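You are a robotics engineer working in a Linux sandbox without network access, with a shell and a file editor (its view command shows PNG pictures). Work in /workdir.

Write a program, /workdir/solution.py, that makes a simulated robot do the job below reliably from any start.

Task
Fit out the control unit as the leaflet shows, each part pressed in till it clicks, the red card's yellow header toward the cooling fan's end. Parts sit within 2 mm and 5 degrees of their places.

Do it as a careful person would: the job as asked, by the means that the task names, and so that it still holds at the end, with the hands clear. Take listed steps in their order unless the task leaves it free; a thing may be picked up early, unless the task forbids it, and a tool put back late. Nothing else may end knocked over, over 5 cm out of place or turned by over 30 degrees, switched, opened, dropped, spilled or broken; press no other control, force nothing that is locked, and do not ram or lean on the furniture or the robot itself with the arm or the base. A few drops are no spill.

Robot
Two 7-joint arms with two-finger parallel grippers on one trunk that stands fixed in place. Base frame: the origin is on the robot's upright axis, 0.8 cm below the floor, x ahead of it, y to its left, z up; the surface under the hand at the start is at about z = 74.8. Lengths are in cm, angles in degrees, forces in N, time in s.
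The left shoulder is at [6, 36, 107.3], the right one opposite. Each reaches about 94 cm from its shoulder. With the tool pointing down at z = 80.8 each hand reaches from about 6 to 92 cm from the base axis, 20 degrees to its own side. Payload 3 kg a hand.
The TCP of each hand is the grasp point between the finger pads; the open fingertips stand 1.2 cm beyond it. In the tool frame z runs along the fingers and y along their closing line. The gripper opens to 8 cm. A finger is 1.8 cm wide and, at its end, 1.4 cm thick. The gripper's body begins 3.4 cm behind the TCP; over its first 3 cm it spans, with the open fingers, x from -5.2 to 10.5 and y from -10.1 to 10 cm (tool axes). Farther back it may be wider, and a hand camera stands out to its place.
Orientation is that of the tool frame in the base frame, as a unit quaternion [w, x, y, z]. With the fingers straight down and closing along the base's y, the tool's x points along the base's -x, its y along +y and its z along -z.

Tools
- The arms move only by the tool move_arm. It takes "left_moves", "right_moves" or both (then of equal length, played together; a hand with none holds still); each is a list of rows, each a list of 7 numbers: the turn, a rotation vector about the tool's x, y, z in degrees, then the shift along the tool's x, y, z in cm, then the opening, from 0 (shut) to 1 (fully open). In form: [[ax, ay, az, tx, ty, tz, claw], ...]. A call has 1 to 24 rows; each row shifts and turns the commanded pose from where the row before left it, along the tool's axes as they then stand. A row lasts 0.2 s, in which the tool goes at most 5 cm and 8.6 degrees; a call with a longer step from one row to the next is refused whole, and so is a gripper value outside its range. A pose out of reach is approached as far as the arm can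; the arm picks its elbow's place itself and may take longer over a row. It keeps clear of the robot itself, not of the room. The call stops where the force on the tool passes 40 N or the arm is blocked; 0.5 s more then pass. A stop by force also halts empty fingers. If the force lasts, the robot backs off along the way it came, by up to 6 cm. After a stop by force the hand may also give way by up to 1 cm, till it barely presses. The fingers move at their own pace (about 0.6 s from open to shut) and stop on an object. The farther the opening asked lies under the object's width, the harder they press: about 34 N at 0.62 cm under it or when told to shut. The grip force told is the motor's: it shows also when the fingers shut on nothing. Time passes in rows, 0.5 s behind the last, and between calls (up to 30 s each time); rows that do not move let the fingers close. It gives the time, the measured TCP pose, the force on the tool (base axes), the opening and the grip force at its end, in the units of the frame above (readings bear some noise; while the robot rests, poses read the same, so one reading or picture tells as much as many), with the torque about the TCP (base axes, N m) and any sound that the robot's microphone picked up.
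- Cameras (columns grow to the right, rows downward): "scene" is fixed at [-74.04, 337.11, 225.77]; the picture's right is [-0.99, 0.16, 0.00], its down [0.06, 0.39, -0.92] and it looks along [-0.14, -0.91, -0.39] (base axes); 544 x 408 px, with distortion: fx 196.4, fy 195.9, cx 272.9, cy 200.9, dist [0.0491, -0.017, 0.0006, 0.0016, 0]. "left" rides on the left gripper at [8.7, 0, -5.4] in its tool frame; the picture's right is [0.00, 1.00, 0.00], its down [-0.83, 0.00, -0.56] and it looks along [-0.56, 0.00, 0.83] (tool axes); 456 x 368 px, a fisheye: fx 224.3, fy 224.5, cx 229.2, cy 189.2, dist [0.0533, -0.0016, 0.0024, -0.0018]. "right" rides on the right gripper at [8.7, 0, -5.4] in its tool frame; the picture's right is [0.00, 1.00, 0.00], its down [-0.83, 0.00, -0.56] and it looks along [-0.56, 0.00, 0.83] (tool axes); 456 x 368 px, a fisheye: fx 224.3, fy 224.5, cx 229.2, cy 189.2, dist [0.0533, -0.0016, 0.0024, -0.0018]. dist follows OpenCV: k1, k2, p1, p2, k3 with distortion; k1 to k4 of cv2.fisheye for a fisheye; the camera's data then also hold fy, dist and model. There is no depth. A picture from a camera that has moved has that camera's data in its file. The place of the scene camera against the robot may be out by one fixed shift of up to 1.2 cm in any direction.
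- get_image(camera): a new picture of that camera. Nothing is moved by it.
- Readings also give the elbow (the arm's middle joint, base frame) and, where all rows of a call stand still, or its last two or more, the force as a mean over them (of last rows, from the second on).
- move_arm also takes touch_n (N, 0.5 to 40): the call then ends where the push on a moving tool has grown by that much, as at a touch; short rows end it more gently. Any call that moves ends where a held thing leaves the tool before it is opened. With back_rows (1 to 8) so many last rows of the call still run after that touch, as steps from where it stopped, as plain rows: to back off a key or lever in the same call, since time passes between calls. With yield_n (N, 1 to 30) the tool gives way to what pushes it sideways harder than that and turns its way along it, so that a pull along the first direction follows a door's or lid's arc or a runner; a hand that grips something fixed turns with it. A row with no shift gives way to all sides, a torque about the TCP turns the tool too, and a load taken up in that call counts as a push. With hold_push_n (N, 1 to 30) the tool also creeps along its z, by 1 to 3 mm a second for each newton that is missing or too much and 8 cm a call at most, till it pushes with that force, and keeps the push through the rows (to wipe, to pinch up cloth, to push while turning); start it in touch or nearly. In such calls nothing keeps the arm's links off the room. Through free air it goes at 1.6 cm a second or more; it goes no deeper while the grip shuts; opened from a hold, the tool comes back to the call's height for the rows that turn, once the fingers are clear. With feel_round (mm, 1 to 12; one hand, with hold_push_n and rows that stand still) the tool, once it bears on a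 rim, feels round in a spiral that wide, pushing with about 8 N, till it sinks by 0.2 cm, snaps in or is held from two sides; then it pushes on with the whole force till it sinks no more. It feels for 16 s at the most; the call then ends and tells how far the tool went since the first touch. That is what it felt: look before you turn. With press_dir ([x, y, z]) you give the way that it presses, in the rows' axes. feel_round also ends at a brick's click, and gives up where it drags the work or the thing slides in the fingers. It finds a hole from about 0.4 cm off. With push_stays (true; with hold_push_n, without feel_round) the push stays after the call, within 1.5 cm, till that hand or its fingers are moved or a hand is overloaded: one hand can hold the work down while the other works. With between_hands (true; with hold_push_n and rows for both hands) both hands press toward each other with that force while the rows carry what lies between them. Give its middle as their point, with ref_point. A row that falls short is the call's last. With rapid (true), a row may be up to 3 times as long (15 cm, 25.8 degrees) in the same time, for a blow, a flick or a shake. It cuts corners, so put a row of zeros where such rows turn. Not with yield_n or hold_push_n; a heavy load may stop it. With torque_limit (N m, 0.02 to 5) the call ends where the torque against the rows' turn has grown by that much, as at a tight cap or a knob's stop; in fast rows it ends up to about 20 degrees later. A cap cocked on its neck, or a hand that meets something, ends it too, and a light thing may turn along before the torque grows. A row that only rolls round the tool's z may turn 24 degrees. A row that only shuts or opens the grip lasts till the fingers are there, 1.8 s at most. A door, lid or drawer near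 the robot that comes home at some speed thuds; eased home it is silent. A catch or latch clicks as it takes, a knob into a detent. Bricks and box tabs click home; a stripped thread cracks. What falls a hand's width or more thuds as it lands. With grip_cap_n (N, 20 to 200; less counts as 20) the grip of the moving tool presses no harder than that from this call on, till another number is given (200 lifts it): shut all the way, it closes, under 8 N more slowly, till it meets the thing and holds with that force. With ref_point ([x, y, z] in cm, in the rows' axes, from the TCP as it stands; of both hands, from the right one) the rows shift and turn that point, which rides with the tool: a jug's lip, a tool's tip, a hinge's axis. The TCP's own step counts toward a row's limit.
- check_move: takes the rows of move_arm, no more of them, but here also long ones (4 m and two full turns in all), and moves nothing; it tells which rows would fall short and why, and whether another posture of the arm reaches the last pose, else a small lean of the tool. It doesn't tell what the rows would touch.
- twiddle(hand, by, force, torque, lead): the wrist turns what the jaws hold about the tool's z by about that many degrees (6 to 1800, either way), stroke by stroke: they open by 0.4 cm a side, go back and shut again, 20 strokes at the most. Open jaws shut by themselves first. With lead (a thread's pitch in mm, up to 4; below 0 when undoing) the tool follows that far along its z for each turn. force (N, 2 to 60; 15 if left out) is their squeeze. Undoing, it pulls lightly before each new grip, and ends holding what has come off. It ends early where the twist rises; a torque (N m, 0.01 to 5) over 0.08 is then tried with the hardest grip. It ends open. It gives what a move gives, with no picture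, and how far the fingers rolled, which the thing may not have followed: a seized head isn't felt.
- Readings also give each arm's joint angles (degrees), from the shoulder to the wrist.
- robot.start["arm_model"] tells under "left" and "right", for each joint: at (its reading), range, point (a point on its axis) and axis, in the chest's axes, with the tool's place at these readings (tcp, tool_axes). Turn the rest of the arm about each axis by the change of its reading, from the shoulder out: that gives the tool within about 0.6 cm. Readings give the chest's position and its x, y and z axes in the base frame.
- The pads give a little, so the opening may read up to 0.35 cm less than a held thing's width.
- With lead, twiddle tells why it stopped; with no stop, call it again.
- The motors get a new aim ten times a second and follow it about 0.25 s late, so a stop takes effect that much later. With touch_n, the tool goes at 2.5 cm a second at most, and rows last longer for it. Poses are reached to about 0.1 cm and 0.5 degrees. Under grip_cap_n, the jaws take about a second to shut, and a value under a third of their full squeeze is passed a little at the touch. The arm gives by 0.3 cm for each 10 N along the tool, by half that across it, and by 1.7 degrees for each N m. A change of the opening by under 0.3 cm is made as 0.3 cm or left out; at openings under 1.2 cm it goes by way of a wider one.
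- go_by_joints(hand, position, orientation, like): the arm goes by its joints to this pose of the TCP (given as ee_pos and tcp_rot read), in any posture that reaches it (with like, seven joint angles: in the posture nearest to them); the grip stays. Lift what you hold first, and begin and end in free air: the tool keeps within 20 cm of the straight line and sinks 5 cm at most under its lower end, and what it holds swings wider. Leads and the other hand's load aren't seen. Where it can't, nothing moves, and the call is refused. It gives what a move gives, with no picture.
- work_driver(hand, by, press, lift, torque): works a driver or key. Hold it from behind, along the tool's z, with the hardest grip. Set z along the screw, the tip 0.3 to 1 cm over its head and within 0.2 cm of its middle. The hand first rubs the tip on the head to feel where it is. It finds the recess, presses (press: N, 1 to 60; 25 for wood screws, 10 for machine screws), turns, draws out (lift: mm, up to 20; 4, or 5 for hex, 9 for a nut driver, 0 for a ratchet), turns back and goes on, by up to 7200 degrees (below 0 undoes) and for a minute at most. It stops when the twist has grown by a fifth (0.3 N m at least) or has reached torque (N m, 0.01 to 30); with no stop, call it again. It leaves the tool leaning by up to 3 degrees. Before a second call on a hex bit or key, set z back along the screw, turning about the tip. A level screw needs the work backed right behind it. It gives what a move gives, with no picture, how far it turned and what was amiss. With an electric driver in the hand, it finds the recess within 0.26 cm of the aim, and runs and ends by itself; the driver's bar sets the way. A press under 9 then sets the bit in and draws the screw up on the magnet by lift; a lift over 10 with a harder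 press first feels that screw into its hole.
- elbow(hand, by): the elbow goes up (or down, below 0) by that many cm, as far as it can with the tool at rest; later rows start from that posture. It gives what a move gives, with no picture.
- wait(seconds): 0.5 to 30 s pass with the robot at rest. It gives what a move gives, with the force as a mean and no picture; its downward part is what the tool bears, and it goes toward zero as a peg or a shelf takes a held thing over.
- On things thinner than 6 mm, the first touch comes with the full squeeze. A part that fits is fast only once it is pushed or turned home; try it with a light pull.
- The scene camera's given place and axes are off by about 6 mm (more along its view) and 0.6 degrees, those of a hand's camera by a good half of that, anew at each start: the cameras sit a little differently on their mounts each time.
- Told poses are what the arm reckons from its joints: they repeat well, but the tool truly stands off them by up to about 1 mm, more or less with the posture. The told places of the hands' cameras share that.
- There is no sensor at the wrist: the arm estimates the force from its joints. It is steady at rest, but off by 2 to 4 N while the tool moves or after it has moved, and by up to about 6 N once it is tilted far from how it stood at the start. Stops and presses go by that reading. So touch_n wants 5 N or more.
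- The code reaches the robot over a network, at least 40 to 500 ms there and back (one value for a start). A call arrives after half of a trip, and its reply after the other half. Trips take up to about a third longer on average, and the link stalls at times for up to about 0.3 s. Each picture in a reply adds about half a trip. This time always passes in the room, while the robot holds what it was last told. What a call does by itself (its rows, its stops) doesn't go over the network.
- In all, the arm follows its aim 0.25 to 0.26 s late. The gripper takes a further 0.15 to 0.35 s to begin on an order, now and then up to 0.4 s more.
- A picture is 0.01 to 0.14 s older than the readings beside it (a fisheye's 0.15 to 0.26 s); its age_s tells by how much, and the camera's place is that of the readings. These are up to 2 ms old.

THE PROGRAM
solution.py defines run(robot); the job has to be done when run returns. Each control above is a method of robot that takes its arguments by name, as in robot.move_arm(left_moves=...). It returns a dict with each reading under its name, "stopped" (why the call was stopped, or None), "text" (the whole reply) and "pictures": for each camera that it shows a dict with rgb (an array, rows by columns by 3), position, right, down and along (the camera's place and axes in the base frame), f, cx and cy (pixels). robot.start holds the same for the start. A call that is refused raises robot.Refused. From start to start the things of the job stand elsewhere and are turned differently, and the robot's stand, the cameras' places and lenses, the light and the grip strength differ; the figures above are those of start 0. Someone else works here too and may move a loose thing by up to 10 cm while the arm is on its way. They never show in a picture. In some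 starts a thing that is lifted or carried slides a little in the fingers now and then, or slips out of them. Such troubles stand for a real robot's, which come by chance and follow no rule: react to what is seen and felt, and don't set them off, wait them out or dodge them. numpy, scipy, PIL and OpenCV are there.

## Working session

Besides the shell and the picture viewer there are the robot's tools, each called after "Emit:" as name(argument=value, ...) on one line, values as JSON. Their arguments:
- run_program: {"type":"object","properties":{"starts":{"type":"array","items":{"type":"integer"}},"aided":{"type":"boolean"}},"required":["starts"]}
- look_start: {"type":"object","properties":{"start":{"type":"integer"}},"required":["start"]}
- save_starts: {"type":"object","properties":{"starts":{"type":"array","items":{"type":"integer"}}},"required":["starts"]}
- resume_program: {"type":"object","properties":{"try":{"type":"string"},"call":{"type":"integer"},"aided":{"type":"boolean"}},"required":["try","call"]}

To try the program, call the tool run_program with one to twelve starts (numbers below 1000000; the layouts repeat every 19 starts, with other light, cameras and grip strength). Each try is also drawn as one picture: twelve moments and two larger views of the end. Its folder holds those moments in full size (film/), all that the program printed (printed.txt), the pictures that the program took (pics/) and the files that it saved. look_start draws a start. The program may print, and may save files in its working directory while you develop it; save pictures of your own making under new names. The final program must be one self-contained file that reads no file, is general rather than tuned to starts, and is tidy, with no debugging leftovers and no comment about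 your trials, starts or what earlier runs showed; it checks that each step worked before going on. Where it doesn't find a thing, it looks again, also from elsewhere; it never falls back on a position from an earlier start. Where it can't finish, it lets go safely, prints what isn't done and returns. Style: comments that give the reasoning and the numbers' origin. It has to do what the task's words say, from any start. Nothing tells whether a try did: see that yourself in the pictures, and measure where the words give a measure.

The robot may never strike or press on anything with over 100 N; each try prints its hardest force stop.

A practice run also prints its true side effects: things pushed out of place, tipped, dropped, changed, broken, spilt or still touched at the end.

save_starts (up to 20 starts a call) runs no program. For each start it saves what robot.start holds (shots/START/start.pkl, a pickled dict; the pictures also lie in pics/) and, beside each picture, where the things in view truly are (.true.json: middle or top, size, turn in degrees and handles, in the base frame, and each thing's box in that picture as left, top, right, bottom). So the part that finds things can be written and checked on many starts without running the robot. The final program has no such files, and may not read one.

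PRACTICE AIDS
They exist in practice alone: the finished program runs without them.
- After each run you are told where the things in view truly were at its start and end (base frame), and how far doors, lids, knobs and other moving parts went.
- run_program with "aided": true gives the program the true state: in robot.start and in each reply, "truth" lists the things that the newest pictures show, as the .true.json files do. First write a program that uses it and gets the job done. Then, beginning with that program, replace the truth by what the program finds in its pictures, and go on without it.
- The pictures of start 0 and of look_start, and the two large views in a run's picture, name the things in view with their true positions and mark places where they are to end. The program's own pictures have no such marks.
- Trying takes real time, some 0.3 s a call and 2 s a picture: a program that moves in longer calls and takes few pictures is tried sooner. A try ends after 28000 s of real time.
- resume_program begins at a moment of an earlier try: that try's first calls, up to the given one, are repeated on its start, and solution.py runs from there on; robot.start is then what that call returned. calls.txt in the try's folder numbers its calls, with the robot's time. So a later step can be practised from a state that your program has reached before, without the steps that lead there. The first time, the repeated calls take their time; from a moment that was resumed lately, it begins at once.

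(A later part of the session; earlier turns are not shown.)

```bash
cd /workdir && ls && wc -l src/* && cat dev/build.sh && cat dev/ed.py && ls dev
```

```text
dev
pics
runs
shots
sim
solution.py
src
src_ctx4
src_ctx5
start0
view
   163 src/10_geometry.py
   128 src/20_kit.py
   220 src/30_arm.py
   112 src/40_view.py
   142 src/45_edges.py
   103 src/50_bench.py
   145 src/55_things.py
    52 src/57_marks.py
   100 src/60_scene.py
   124 src/70_travel.py
   139 src/75_look.py
    88 src/77_fallen.py
   276 src/80_plan.py
   171 src/85_handle.py
   177 src/90_job.py
  2140 total
#!/bin/bash
cd /workdir
if [ "$1" = final ]; then cat src/*.py | grep -v '# DEV' | sed -e :a -e '/^\n*$/{$d;N;ba' -e '}' > solution.py
elif [ "$1" = drop ]; then (cat src/*.py; echo "DROP=$2"; cat dev/drop.py dev/rec.py) > solution.py
else cat src/*.py dev/rec.py > solution.py; fi
python3 -m pyflakes solution.py 2>/dev/null; python3 -c "import ast;ast.parse(open('/workdir/solution.py').read())"; wc -l solution.py
def sub(path, old, new, count=1):
    path='/workdir/src/'+path if not path.startswith('/') else path
    s=open(path).read()
    assert old in s, (path, old)
    open(path,'w').write(s.replace(old,new,count))
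def between(path,a,b,new):
    path='/workdir/src/'+path
    s=open(path).read(); i=s.index(a); j=s.index(b,i) if b else len(s)
    open(path,'w').write(s[:i]+new+s[j:])
ba0.pkl
ba0.py
ba1.py
base.py
build.sh
cal.py
calls.py
drop.py
drops.py
e1.py
e10.py
e11.py
e12.py
e13.py
e2.py
e3.py
ed.py
edge.py
faces.pkl
ins.py
kin.py
layouts.pkl
lg.sh
mont.py
mot.py
off.py
pics.py
raw.sh
rec.py
show.py
sim.py
simpics.py
state.py
t.py
t20.py
t21.py
t22.py
t23.py
t24.py
t25.py
t26.py
t27.py
t30.py
t31.py
t32.py
t33.py
t34.py
t35.py
t36.py
t37.py
t38.py
t39.py
t40.py
t41.py
t42.py
t43.py
t44.py
t45.py
t46.py
t47.py
t48.py
t49.py
zoomat.py
zoomkind.py
zoomload.py
```

```bash
cd /workdir && cat src/10_* src/20_* src/30_* src/40_*
```

```text
"""Fit out the control unit as its leaflet shows.

The hand cameras find the board and are calibrated on it. Then each part, in
the leaflet's order, is looked at from close by, picked up, turned upright by
passing it from hand to hand (the hand is too bulky to tip by 90 degrees next
to the bench), lined up with its socket by sight and pressed in till it clicks.

Lengths are in cm, angles in degrees, forces in N; poses are 4 x 4 matrices.
"""
import itertools
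from copy import copy
from dataclasses import dataclass, replace
from functools import cached_property, partial

import cv2
import numpy as np
from scipy.ndimage import gaussian_filter, gaussian_filter1d, map_coordinates
from scipy.optimize import least_squares
from scipy.sparse.csgraph import dijkstra
from scipy.spatial.transform import Rotation


class Trouble(Exception):
    """A step did not work out; the caller may look again and repeat it."""


class Slip(Trouble):
    """A part fell out of the fingers at this point."""

    def __init__(self, kind, point):
        super().__init__(f"the {kind.name} slipped out of the fingers")
        self.kind, self.point = kind, point


# ------------------------------------------------------------------ geometry

RANDOM = np.random.default_rng(0)
X, Y, Z = np.eye(3)
CORNERS = np.array(list(itertools.product((-1.0, 1.0), repeat=3)))


def unit(v):
    v = np.asarray(v, float)
    return v / (np.linalg.norm(v, axis=-1, keepdims=True) + 1e-12)


def shift(*offset):
    T = np.eye(4)
    T[:3, 3] = np.ravel(offset)
    return T


def turn(rotation_vector):
    T = np.eye(4)
    T[:3, :3] = Rotation.from_rotvec(rotation_vector, degrees=True).as_matrix()
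    return T


def frame(x, z, origin=(0, 0, 0)):
    """The pose with this z axis whose x axis lies as near to x as it can."""
    T = shift(origin)
    T[:3, 2] = unit(z)
    T[:3, 1] = unit(np.cross(z, x))
    T[:3, 0] = np.cross(T[:3, 1], T[:3, 2])
    return T


def nudge(step):
    """The pose for a shift (first three numbers) and a rotation vector."""
    return shift(step[:3]) @ turn(step[3:])


def raised(T, by):
    return shift(0, 0, by) @ T


def inverse(T):
    return np.linalg.inv(T)


def place(T, points):
    return np.asarray(points, float) @ T[:3, :3].T + T[:3, 3]


def difference(A, B):
    """Shift and rotation vector that lead from pose A to pose B, in A's axes."""
    D = inverse(A) @ B
    return np.r_[D[:3, 3], Rotation.from_matrix(D[:3, :3]).as_rotvec(degrees=True)]


def distance(A, B):
    """How far apart two poses are, in cm and in degrees."""
    return np.linalg.norm(difference(A, B).reshape(2, 3), axis=1)


class Boxes:
    """A set of oriented boxes: poses (..., n, 4, 4) and half sizes (n, 3)."""

    def __init__(self, poses=(), halves=()):
        self.halves = np.asarray(halves, float).reshape(-1, 3)
        self.poses = np.asarray(poses, float) if len(self.halves) else np.zeros((0, 4, 4))

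    @classmethod
    def spanning(cls, ranges):
        """Boxes from rows of (x0, x1, y0, y1, z0, z1)."""
        r = np.asarray(ranges, float).reshape(-1, 3, 2)
        return cls([shift(c) for c in r.mean(2)], abs(r[..., 1] - r[..., 0]) / 2)

    def __getitem__(self, which):
        return Boxes(self.poses[which], self.halves[which])

    def __add__(self, other):
        return Boxes(np.concatenate([self.poses, other.poses], -3), np.vstack([self.halves, other.halves]))

    def at(self, T):
        """The boxes carried to a pose, or to each of a stack of poses."""
        return Boxes(np.asarray(T)[..., None, :, :] @ self.poses, self.halves)

    def grown(self, by):
        return Boxes(self.poses, self.halves + np.asarray(by, float).reshape(-1, 1))

    def lowest(self):
        return (self.poses[..., 2, 3] - (abs(self.poses[..., 2, :3]) * self.halves).sum(-1)).min(-1)

    def contain(self, points):
        local = (points - self.poses[:, None, :3, 3]) @ self.poses[:, :3, :3]
        return (abs(local) < self.halves[:, None]).all(2).any(0)

    def hide(self, eye, points):
        """Which of the points lie behind or in a box, as seen from the eye."""
        R, centres = self.poses[:, :3, :3], self.poses[:, :3, 3]
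        start = np.einsum("bi,bij->bj", eye - centres, R)[:, None]
        way = (points - eye) @ R
        way[abs(way) < 1e-9] = 1e-9
        a, b = (-self.halves[:, None] - start) / way, (self.halves[:, None] - start) / way
        enter, leave = np.minimum(a, b).max(2), np.maximum(a, b).min(2)
        return ((enter < leave) & (enter < 1) & (leave > 0)).any(0)

    def gap(self, other, enough=3.0):
        """The least distance to the other boxes for each pose of the stack (negative: overlap).

        The separating axis test gives a lower bound, which errs on the safe side.
        """
        A = self.poses.reshape(-1, len(self.halves), 4, 4)
        out = np.full(len(A), float(enough))
        # Pairs that are far apart even with a ball round our box need no closer test.
        local = np.einsum("nabi,bij->nabj", A[:, :, None, :3, 3] - other.poses[:, :3, 3], other.poses[:, :3, :3])
        apart = np.linalg.norm(np.maximum(abs(local) - other.halves, 0), axis=-1)
        n, a, b = np.nonzero(apart - np.linalg.norm(self.halves, axis=1)[:, None] < enough)
        R = other.poses[b, :3, :3].transpose(0, 2, 1) @ A[n, a, :3, :3]
        t, M, hb, ha = local[n, a, b], abs(R), other.halves[b], self.halves[a]
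        faces_b = abs(t) - hb - np.einsum("nij,nj->ni", M, ha)
        faces_a = abs(np.einsum("ni,nij->nj", t, R)) - ha - np.einsum("ni,nij->nj", hb, M)
        i, k = [1, 2, 0], [2, 0, 1]
        edges = (abs(t[:, k, None] * R[:, i] - t[:, i, None] * R[:, k])
                 - hb[:, i, None] * M[:, k] - hb[:, k, None] * M[:, i]
                 - ha[:, None, i] * M[:, :, k] - ha[:, None, k] * M[:, :, i])
        sine = np.sqrt(np.maximum(1 - R * R, 1e-12))
        edges = np.where(sine > 0.05, edges / sine, -np.inf).reshape(-1, 9)
        np.minimum.at(out, n, np.hstack([faces_a, faces_b, edges]).max(1))
        return out.reshape(self.poses.shape[:-3])


# ------------------------------------------------------------------- the kit
# The figures are the kit's proportions, measured in close hand camera pictures
# and given for a chassis 30 cm long. The whole kit shares one scale, which is
# measured on the board at each run.
# Board frame: origin in the middle of the circuit board's top, x toward the
# fan's end, y toward the relays. Part frame: origin in the middle of the body,
# axes as the board's when the part is fitted.

BOARD_HEIGHT = 1.6  # the circuit board's top over the bench
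# Colours that the pictures do not tell apart for certain.
FAMILY = {"orange": "warm", "red": "warm", "yellow": "warm", "brass": "warm", "socket": "black", "header": "green", "pale": "white"}


@dataclass(frozen=True)
class Solid:
    """An upright block or cylinder of one colour."""
    colour: str
    middle: tuple
    size: tuple
    radius: float = 0.0  # of its upright edges; half its width makes a cylinder
    bevel: float = 0.0   # the radius of all its edges

    @property
    def family(self):
        return FAMILY.get(self.colour, self.colour)

    def shrunk(self, by):
        return replace(self, size=np.maximum(np.array(self.size) - 2 * by, 0), radius=max(self.radius - by, 0))

    def vertices(self, scale):
        half = np.array(self.size) / 2
        if not self.radius:
            return scale * (CORNERS * half + self.middle)
        ring = np.array([(np.cos(a), np.sin(a), z) for a in np.arange(0.5, 20) * np.pi / 10 for z in (-1, 1)])
        return scale * (np.sign(ring) * half + self.radius * (ring - np.sign(ring)) + self.middle)


def boxes_of(solids, scale):
    return Boxes([shift(scale * np.array(s.middle)) for s in solids], [scale / 2 * np.array(s.size) for s in solids])


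@dataclass(frozen=True)
class Kind:
    name: str
    colour: str
    size: tuple
    turns: int = 2       # in so many ways round its z axis does it fit
    extras: tuple = ()   # further solids on the body
    hold: float = 1.15   # how far the fingertips may reach down from its top and still clear the socket
    ways: int = 0        # wire entries of a terminal block
    edges: tuple = (0.0, 0.12)  # the body's radius and bevel

    @property
    def solids(self):
        return (Solid(self.colour, (0, 0, 0), self.size, *self.edges),) + self.extras

    @property
    def outlined(self):
        """The solids whose outlines stand out from what lies behind them."""
        return self.solids[1:2] if self is CARD else self.solids


RELAY, FUSE = (2.1, 2.8, 3.6), (1.2, 2.6, 2.6)
ORANGE_RELAY = Kind("orange relay", "orange", RELAY)
BLUE_RELAY = Kind("blue relay", "blue", RELAY)
ENCODER = Kind("encoder module", "white", (1.5, 4.2, 4.0), edges=(0, 0.07))
FAN = Kind("cooling fan", "black", (4.0, 4.0, 1.6), 4, (Solid("pale", (0, 0, 0.8), (1.25, 1.25, 0.02), 0.625),), 0.85, edges=(0.3, 0.02))
YELLOW_FUSE = Kind("yellow fuse", "yellow", FUSE)
RED_FUSE = Kind("red fuse", "red", FUSE)
BLUE_FUSE = Kind("blue fuse", "blue", FUSE)
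PILLAR = Kind("board pillar", "white", (1.2, 1.2, 2.4), 12, (Solid("white", (0, 0, 1.53), (0.45, 0.45, 0.66), 0.225),), edges=(0.6, 0.06))
# The card's "body" is its shield can, by which it is held.
CARD = Kind("logic card", "white", (2.8, 2.8, 1.2), 1,
            (Solid("red", (0, 0, -0.73), (11.0, 5.2, 0.26)), Solid("yellow", (3.0, 0, -0.15), (0.9, 4.0, 0.9))), 0.95)
BLOCKS = {n: Kind(f"{n}-way terminal block", "green", (0.762 * n + 0.2, 1.5, 2.4), ways=n) for n in (2, 3, 4, 5)}
KINDS = (ORANGE_RELAY, BLUE_RELAY, ENCODER, FAN, YELLOW_FUSE, RED_FUSE, BLUE_FUSE, PILLAR, CARD, *BLOCKS.values())


@dataclass(frozen=True)
class Seat:
    kind: Kind
    x: float
    y: float
    floor: float  # height of the body's underside when the part is home
    entry: float  # how much higher it stands when it bears on the rim, stud or pins


STUDS = tuple(Solid("brass", (x, y, 0.35), (0.5, 0.5, 0.7)) for y in (1.5, -1.9) for x in (1, 10))
# Steps 2 to 8 of the leaflet (step 1 is the bare board). The print beside each
# socket agrees: 24 V is orange, 220 V blue; 20 A is yellow, 10 A red, 15 A blue.
STEPS = (
    (Seat(ORANGE_RELAY, -12, 6.2, 0.2, 0.8), Seat(BLUE_RELAY, -7.5, 6.2, 0.2, 0.8), Seat(ORANGE_RELAY, -3, 6.2, 0.2, 0.8)),
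    (Seat(ENCODER, 2, 6.2, 0.2, 0.8),),
    (Seat(FAN, 10, 6.0, 2.0, 0.5),),
    (Seat(YELLOW_FUSE, -12.5, 0, 0.2, 0.8), Seat(RED_FUSE, -9, 0, 0.2, 0.8), Seat(BLUE_FUSE, -5.5, 0, 0.2, 0.8)),
    tuple(Seat(PILLAR, *stud.middle[:2], 0.0, 0.7) for stud in STUDS),
    (Seat(CARD, 5.5, -0.2, 2.66, 0.7),),
    tuple(Seat(BLOCKS[n], x, -6.8, 0.2, 0.8) for n, x in ((3, -11), (5, -4), (2, 3), (4, 10))),
)
SEATS = sum(STEPS, ())


def socket_of(seat):
    """A socket is its part's outline plus a wall and some play on each side; the fan's is the heat sink."""
    wall, height = (0.37, 2.43) if seat.kind is FAN else (0.375, 0.99) if seat.kind.ways else (0.325, 0.93)
    size = (seat.kind.size[0] + 2 * wall, seat.kind.size[1] + 2 * wall, height)
    return Solid("header" if seat.kind.ways else "socket", (seat.x, seat.y, height / 2), size)


SOCKETS = tuple(socket_of(seat) for seat in SEATS if seat.kind not in (PILLAR, CARD))
CAPACITORS = tuple(Solid("white", (5.5, y, 0.6), (0.9, 0.9, 1.2), 0.45) for y in (4.6, 7.2))
CHASSIS = Solid("circuit board", (0, 0, -BOARD_HEIGHT / 2), (30, 19, BOARD_HEIGHT))
CHASSIS_RIM = tuple(Solid("white", (side * x, side * y, -BOARD_HEIGHT / 2), (*size, BOARD_HEIGHT))
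                    for side in (-1, 1) for x, y, size in ((14.75, 0, (0.5, 19)), (0, 9.25, (30, 0.5))))
CIRCUIT_BOARD = Solid("circuit board", (0, 0, -0.04), (29, 18, 0))
# What shows clearly of the board: the black sockets whole, of the green ones the bright rim, and its own edge.
LANDMARKS = (CIRCUIT_BOARD, *(s if s.colour == "socket" else Solid(s.colour, (*s.middle[:2], s.size[2]), (*s.size[:2], 0))
                              for s in SOCKETS))


def seated_pose(seat, scale):
    return shift(scale * np.array([seat.x, seat.y, seat.floor + seat.kind.size[2] / 2]))


def symmetries(kind):
    return [turn(Z * 360 * i / kind.turns) for i in range(kind.turns)]


# ------------------------------------------------------------------ the arms

FINGERTIP = 1.2    # beyond the TCP
PAD = 0.9          # half a finger's width
CAMERA = frame(Y, (-0.5627, 0, 0.8266), (8.7, 0, -5.4))  # in the tool frame, as the robot's data sheet gives it
TOOL_DOWN = frame(-X, -Z)
# Where an idle hand waits: high up, off to its own side, and so far out that the upper arm does not lean back.
PARKED = (54, 58, 104)
# Elbow up and wrist unbent: the middle of the arms' room to move.
RELAXED = np.array([0, 0, 0, 120, 0, 60, -45.0])


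def hand_boxes(opening):
    """The hand in its tool frame: the data sheet's extents, split up as the other hand's camera shows them."""
    half = opening / 2
    fingers = [(-w, w, side * (half + inner), side * (half + outer), z0, z1) for side in (-1, 1)
               for w, inner, outer, z0, z1 in ((PAD, 0, 1.4, -0.5, FINGERTIP), (1.0, 0.7, 2.0, -1.4, -0.5),
                                               (1.1, 1.1, 2.7, -3.4, -1.4))]
    return Boxes.spanning(fingers + [
        (-2.3, 2.3, -10.1, 10.1, -5.5, -3.4), (-3.2, 3.2, -10.1, 10.1, -11, -5.5),  # body
        (-5.3, -2.5, -2.2, 2.2, -9, -4.2), (3.0, 11.0, -1.6, 1.6, -9.5, -4.6),      # box on its back, camera
        (-5.5, 5.5, -5.5, 5.5, -28, -11)])                                          # wrist


def padded_hand(opening):
    """The hand with a margin: small at the fingers, which have to come close to things."""
    return hand_boxes(opening).grown([0.04] * 6 + [0.35] * 5)


class Kinematics:
    """One arm's forward and inverse kinematics, for stacks of postures."""

    def __init__(self, start, side):
        model = start["arm_model"][side]
        chest = frame(start["chest axes"][0], start["chest axes"][2], start["chest position"])
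        self.zero = np.array(model["at"], float)
        self.low, self.high = np.array(model["range"], float).T
        self.points = place(chest, model["point"])
        self.axes = unit(model["axis"]) @ chest[:3, :3].T
        self.tool = chest @ frame(model["tool_axes"][0], model["tool_axes"][2], model["tcp"])
        self.cross = np.array([np.cross(np.eye(3), axis) for axis in self.axes])
        self.inward = -1 if side == "left" else 1  # the way that the first joint turns toward the other arm
        self.missed = []  # poses that the arm failed to get to, as it also keeps clear of the robot

    def forward(self, joints):
        """Tool poses, and a point on and the direction of each joint's axis."""
        angles = np.radians(np.atleast_2d(joints) - self.zero)[..., None, None]
        T = np.tile(np.eye(4), (len(angles), 1, 1))
        points, axes = [], []
        for j, K in enumerate(self.cross):
            points.append(T[:, :3, :3] @ self.points[j] + T[:, :3, 3])
            axes.append(T[:, :3, :3] @ self.axes[j])
            T[:, :3, :3] = T[:, :3, :3] @ (np.eye(3) + np.sin(angles[:, j]) * K + (1 - np.cos(angles[:, j])) * K @ K)
            T[:, :3, 3] = points[-1] - T[:, :3, :3] @ self.points[j]
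        return T @ self.tool, np.stack(points, 1), np.stack(axes, 1)

    def follow(self, poses, joints, relax=False, rounds=30):
        """Damped least squares from these postures to the poses; gives postures and whether they get there."""
        joints = np.array(np.broadcast_to(joints, (len(poses), 7)), float)
        lever = 30.0  # cm that weigh as much as a radian
        for i in range(rounds):
            T, points, axes = self.forward(joints)
            error = np.hstack([(poses[:, :3, 3] - T[:, :3, 3]) / lever,
                               Rotation.from_matrix(poses[:, :3, :3] @ T[:, :3, :3].transpose(0, 2, 1)).as_rotvec()])
            J = np.concatenate([np.cross(axes, T[:, None, :3, 3] - points) / lever, axes], 2)
            drift = np.zeros_like(joints)
            if relax and i < rounds - 12:
                drift = np.radians(0.15 * (RELAXED - joints) * [1, 1, 1, 1, 1, 1, 0]
                                   + 0.6 * (np.clip(joints, self.low + 25, self.high - 25) - joints))
            missing = error - np.einsum("nji,nj->ni", J, drift)
            step = drift + (J @ np.linalg.solve(J.transpose(0, 2, 1) @ J + 1e-3 * np.eye(6), missing[..., None]))[..., 0]
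            step /= np.maximum(1, 2 * abs(step).max(1, keepdims=True))
            joints = np.clip(joints + np.degrees(step), self.low + 2, self.high - 2)
        return joints, np.linalg.norm(error, axis=1) * lever < 0.05

    def strain(self, joints):
        """A cost for postures near a joint's stop, a stretched elbow, one swung far aside or back, or a reach under the other arm."""
        room = np.minimum(joints - self.low, self.high - joints)
        return (np.maximum(1 - room / 20, 0).sum(-1) * 2 + np.maximum(1 - (joints[..., 3] - 35) / 25, 0) * 2
                + np.maximum(abs(joints[..., 2]) - 40, 0) / 20 + np.maximum(-joints[..., 1], 0) / 15
                + np.maximum(self.inward * joints[..., 0] - 55, 0) / 5)

    def solve(self, poses, room=6):
        """The easiest posture for each pose, with so many degrees of room at each joint, and its strain (infinite if none)."""
        seeds = RELAXED + np.outer((-110, 0, 110), np.eye(7)[6])
        joints, reached = self.follow(np.repeat(poses, 3, 0), np.tile(seeds, (len(poses), 1)), True, 45)
        # The elbow is straight at about 27 degrees.
        reached &= (joints[:, 3] > 32 + room) & (np.minimum(joints - self.low, self.high - joints).min(1) > room)
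        strain = np.where(reached, self.strain(joints), np.inf).reshape(-1, 3)
        for missed in self.missed:  # within some 10 cm or 40 degrees
            strain += 20 * np.maximum(1 - np.linalg.norm((poses - missed) * (1, 1, 1, 0.1), axis=(1, 2)), 0)[:, None]
        return joints.reshape(-1, 3, 7)[np.arange(len(poses)), strain.argmin(1)], strain.min(1)


class Arm:
    """One arm with its gripper and camera. All calls to the robot go through here."""

    def __init__(self, link, side):
        self.link, self.side = link, side
        self.sign = 1 if side == "left" else -1
        self.kinematics = Kinematics(link.robot.start, side)
        self.shoulder = self.kinematics.points[0]
        self.claw = 1.0
        self.aim = self.pose           # the commanded pose, from which rows count
        self.told_mount = inverse(self.pose) @ told_pose(link.robot.start["pictures"][side])
        self.mount = np.zeros(6)       # the camera's true place against its told one
        self.palette = None
        self.load = None               # the Thing in the fingers, its pose in the tool frame

    def reading(self, name):
        return self.link.reply[f"{self.side}_{name}"]

    @property
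    def pose(self):
        w, x, y, z = self.reading("tcp_rot")
        T = shift(self.reading("ee_pos"))
        T[:3, :3] = Rotation.from_quat([x, y, z, w]).as_matrix()
        return T

    @property
    def joints(self):
        return np.array(self.reading("joint angles"), float)

    @property
    def opening(self):
        return self.reading("opening")

    def boxes(self):
        """The hand with what it holds, in the tool frame."""
        hand = padded_hand(max(self.opening, 8 * self.claw))
        return hand + self.load.boxes.at(self.load.pose) if self.load else hand

    def rows(self, start, goal, step=4.8, count=1):
        """Rows for a straight move; a row may go 5 cm and 8.6 degrees."""
        way = difference(start, goal)
        count = int(max(count, np.ceil(np.linalg.norm(way[:3]) / step), np.ceil(np.linalg.norm(way[3:]) / 8.3)))
        return [[float(v) for v in (*way[3:] / count, *way[:3] @ turn(way[3:] * i / count)[:3, :3] / count, self.claw)]
                for i in range(count)]

    def check_load(self):
        if self.load and "left the tool" in (self.link.reply["stopped"] or ""):
            self.link.call("wait", seconds=1.0)  # for the fingers to shut, and the part to come to rest
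        if self.load and self.opening < 0.3:
            lost, self.load = self.load, None
            raise Slip(lost.kind, place(self.pose, lost.pose[:3, 3]))

    def arrive(self, goal):
        """Note the new commanded pose, which after a stop lies where the tool got to; tells whether that is the goal."""
        off, stopped = distance(goal, self.pose), self.link.reply["stopped"]
        self.aim = goal if not stopped and (off < (0.3, 1.2)).all() else self.pose
        self.check_load()
        return not stopped and (off < (0.5, 2.5)).all()

    def trace(self, poses, step=4.8, **options):
        """Move in straight lines through these poses; tells whether the tool got to the last."""
        rows = [row for a, b in zip([self.aim, *poses], poses) for row in self.rows(a, b, step)]
        for i in range(0, len(rows), 24):
            if self.link.call("move_arm", **{self.side + "_moves": rows[i:i + 24]}, **options)["stopped"]:
                break
        return self.arrive(poses[-1])

    def move(self, goal, step=4.8, **options):
        return self.trace([goal], step, **options)

    def stay(self, rows=1, **options):
        """Rows that stand still: for the fingers to move or the tool to press."""
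        self.link.call("move_arm", **{self.side + "_moves": [[0.0] * 6 + [self.claw]] * rows}, **options)
        self.arrive(self.pose if options else self.aim)

    def grip(self, opening):
        claw = float(np.clip(opening / 8, 0, 1))
        if claw != self.claw:
            self.claw = claw
            self.stay()

    def swing(self, goal, joints):
        """Go by the joints to this pose and posture; tells whether the tool got there."""
        x, y, z, w = Rotation.from_matrix(goal[:3, :3]).as_quat().tolist()
        try:
            self.link.call("go_by_joints", hand=self.side, position=goal[:3, 3].tolist(), orientation=[w, x, y, z],
                           like=joints.tolist())
        except self.link.robot.Refused:
            return False
        return self.arrive(goal)

    def look(self):
        self.link.call("wait", seconds=0.7)  # the arm settles, and a picture is up to 0.26 s old
        self.check_load()
        return View(self.link.robot.get_image(camera=self.side)["pictures"][self.side], self)


class Link:
    """Keeps the robot's latest readings and counts the clicks it has heard."""

    def __init__(self, robot):
        self.robot, self.reply, self.clicks = robot, robot.start, 0

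    def call(self, control, **arguments):
        self.reply = getattr(self.robot, control)(**arguments)
        sound = str(self.reply.get("heard") or "")
        self.clicks += "snap" in sound or "click" in sound
        return self.reply


def move_together(goals):
    """Move both arms at once in straight lines; goals maps each arm to its pose."""
    count = max(len(arm.rows(arm.aim, goal)) for arm, goal in goals.items())
    rows = {arm.side + "_moves": arm.rows(arm.aim, goal, count=count) for arm, goal in goals.items()}
    link = next(iter(goals)).link
    for i in range(0, count, 24):
        if link.call("move_arm", **{name: r[i:i + 24] for name, r in rows.items()})["stopped"]:
            break
    return all([arm.arrive(goal) for arm, goal in goals.items()])


def tool_for_camera(eye, tilt, heading):
    """The tool pose that puts the camera at the eye, looking so far off the vertical toward this heading."""
    return shift(eye) @ turn(Z * heading) @ turn(-Y * tilt) @ frame(Y, -Z) @ inverse(CAMERA)


# ------------------------------------------------------------------ pictures

# Weights of red, green and blue for the board's own edges: black sockets and bright green
# ones against the dark green board, and that against its pale chassis.
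BOARD_CONTRASTS = {"socket": (2, -4, 0), "header": (0, 3, 0), "circuit board": (-1.5, 0, 0)}


def told_pose(picture):
    return frame(picture["right"], picture["along"], picture["position"])


class View:
    """A hand camera's picture with its fisheye model."""

    def __init__(self, picture, arm):
        self.arm, self.opening = arm, arm.opening
        self.rgb = np.asarray(picture["rgb"], np.float32)
        self.told = told_pose(picture)
        self.tool = self.told @ inverse(arm.told_mount)
        self.focal = np.array([picture["f"], picture["fy"]])
        self.centre = np.array([picture["cx"], picture["cy"]])
        self.lens = np.r_[1, picture["dist"]][::-1]
        self.held = arm.load.boxes.grown(0.3).at(self.tool @ arm.load.pose) if arm.load else Boxes()
        self.known = {}

    @property
    def pose(self):
        return self.told @ nudge(self.arm.mount)

    @property
    def eye(self):
        return self.pose[:3, 3]

    def pixels(self, points, pose=None):
        pose = self.pose if pose is None else pose
        q = (points - pose[:3, 3]) @ pose[:3, :3]
        r = np.hypot(q[..., 0], q[..., 1]) + 1e-9
        angle = np.arctan2(r, q[..., 2])
        return q[..., :2] * (angle * np.polyval(self.lens, angle ** 2) / r)[..., None] * self.focal + self.centre

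    def on_level(self, pixels, height):
        """The points at this height that the pixels show."""
        m = (pixels - self.centre) / self.focal
        r = np.linalg.norm(m, axis=-1, keepdims=True) + 1e-9
        angle = r
        for _ in range(6):
            angle = r / np.polyval(self.lens, angle ** 2)
        rays = np.concatenate([m / r * np.sin(angle), np.cos(angle)], -1) @ self.pose[:3, :3].T
        return self.eye + rays * (height - self.eye[2]) / np.minimum(rays[..., 2:], -0.02)

    def framed(self, pixels, margin=5):
        """Which pixels lie in the picture and in the lens's circle, whose radius is about 1.1 focal lengths."""
        inside = (pixels >= margin) & (pixels < np.array(self.rgb.shape[1::-1]) - margin)
        return inside.all(-1) & (np.linalg.norm(pixels - self.centre, axis=-1) < 1.08 * self.focal[0] - margin)

    def sees(self, points, blockers=Boxes()):
        """Which points are in the picture and not behind the hand, its load or the blockers."""
        front = hand_boxes(self.opening)[:8].grown(0.12).at(self.tool)  # the rest of the hand lies behind the camera
        return self.framed(self.pixels(points)) & ~(front + self.held + blockers).hide(self.eye, points)

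    def sample(self, image, pixels):
        grid = pixels.astype(np.float32).reshape(len(pixels), -1, 2)
        values = cv2.remap(image, grid[..., 0], grid[..., 1], cv2.INTER_LINEAR, borderMode=cv2.BORDER_REPLICATE)
        return values.reshape(pixels.shape[:-1] + image.shape[2:])

    @cached_property
    def tints(self):
        """Brightness, warmth (red over blue) and greenness, relative to the bench near by.

        The bench is the one large thing of even colour, so this takes out the camera's cast and the light.
        """
        def split(relative):
            light = relative.mean(2)
            red, green, blue = np.moveaxis(relative / (light[..., None] + 0.08), 2, 0)
            return light, red - blue, green - (red + blue) / 2

        smooth = cv2.GaussianBlur(self.rgb, (0, 0), 0.7)
        small = cv2.resize(smooth, None, fx=0.25, fy=0.25, interpolation=cv2.INTER_AREA)
        light, warmth, greenness = split(small / self.arm.palette)
        weight = ((abs(warmth) < 0.11) & (abs(greenness) < 0.06) & (light > 0.6) & (light < 1.6)).astype(np.float32)
        bench = ((cv2.GaussianBlur(small * weight[..., None], (0, 0), 4) + 0.01 * self.arm.palette)
                 / (cv2.GaussianBlur(weight, (0, 0), 4)[..., None] + 0.01))
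        return split(smooth / cv2.resize(bench, self.rgb.shape[1::-1]))

    def likeness(self, colour):
        """A picture that is higher by about 1 on things of this colour than on what lies round them."""
        if colour not in self.known:
            self.known[colour] = self.work_out(colour).astype(np.float32)
        return self.known[colour]

    def work_out(self, colour):
        if colour in BOARD_CONTRASTS:
            return self.rgb / self.arm.palette @ BOARD_CONTRASTS[colour]
        if colour in ("pale", "dark"):
            return np.log(self.rgb.mean(2) + 15) * (1 if colour == "pale" else -1)
        light, warmth, greenness = self.tints
        if colour == "bench":
            return 1 - np.maximum(np.hypot(warmth / 0.25, greenness / 0.16), abs(np.log(light + 0.01)) / 1.3)
        if colour == "white":  # the bench is bluish, so white has a warmth of 0.28
            cream = np.clip(warmth, -0.1, 0.3) - np.maximum(warmth - 0.45, 0)
            shade = 0.6 * np.clip(light - 1, 0, 0.4) + 2 * np.minimum(light - 0.55, 0)
            return np.maximum(3.2 * cream + shade - 2 * np.maximum(abs(greenness) - 0.05, 0), -0.3)
        if colour == "black":
            return np.clip((0.77 - light) / 0.4 - 5 * np.maximum(np.hypot(warmth - 0.13, 2 * greenness) - 0.25, 0), 0, 1.1)
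        if colour == "bright green":  # a terminal block has 2.2 times the circuit board's excess of green
            excess = greenness * (light + 0.08)
            return (excess / np.median(np.r_[excess[greenness > 0.12], [0.17] * 2000]) - 1) / 1.2
        if colour == "green":
            return np.clip(greenness / 0.42 - np.maximum(warmth - 0.3, 0), -0.3, 1.1)
        return np.clip(warmth / (-0.5 if colour == "blue" else 1.1), -0.2, 1.1)
```

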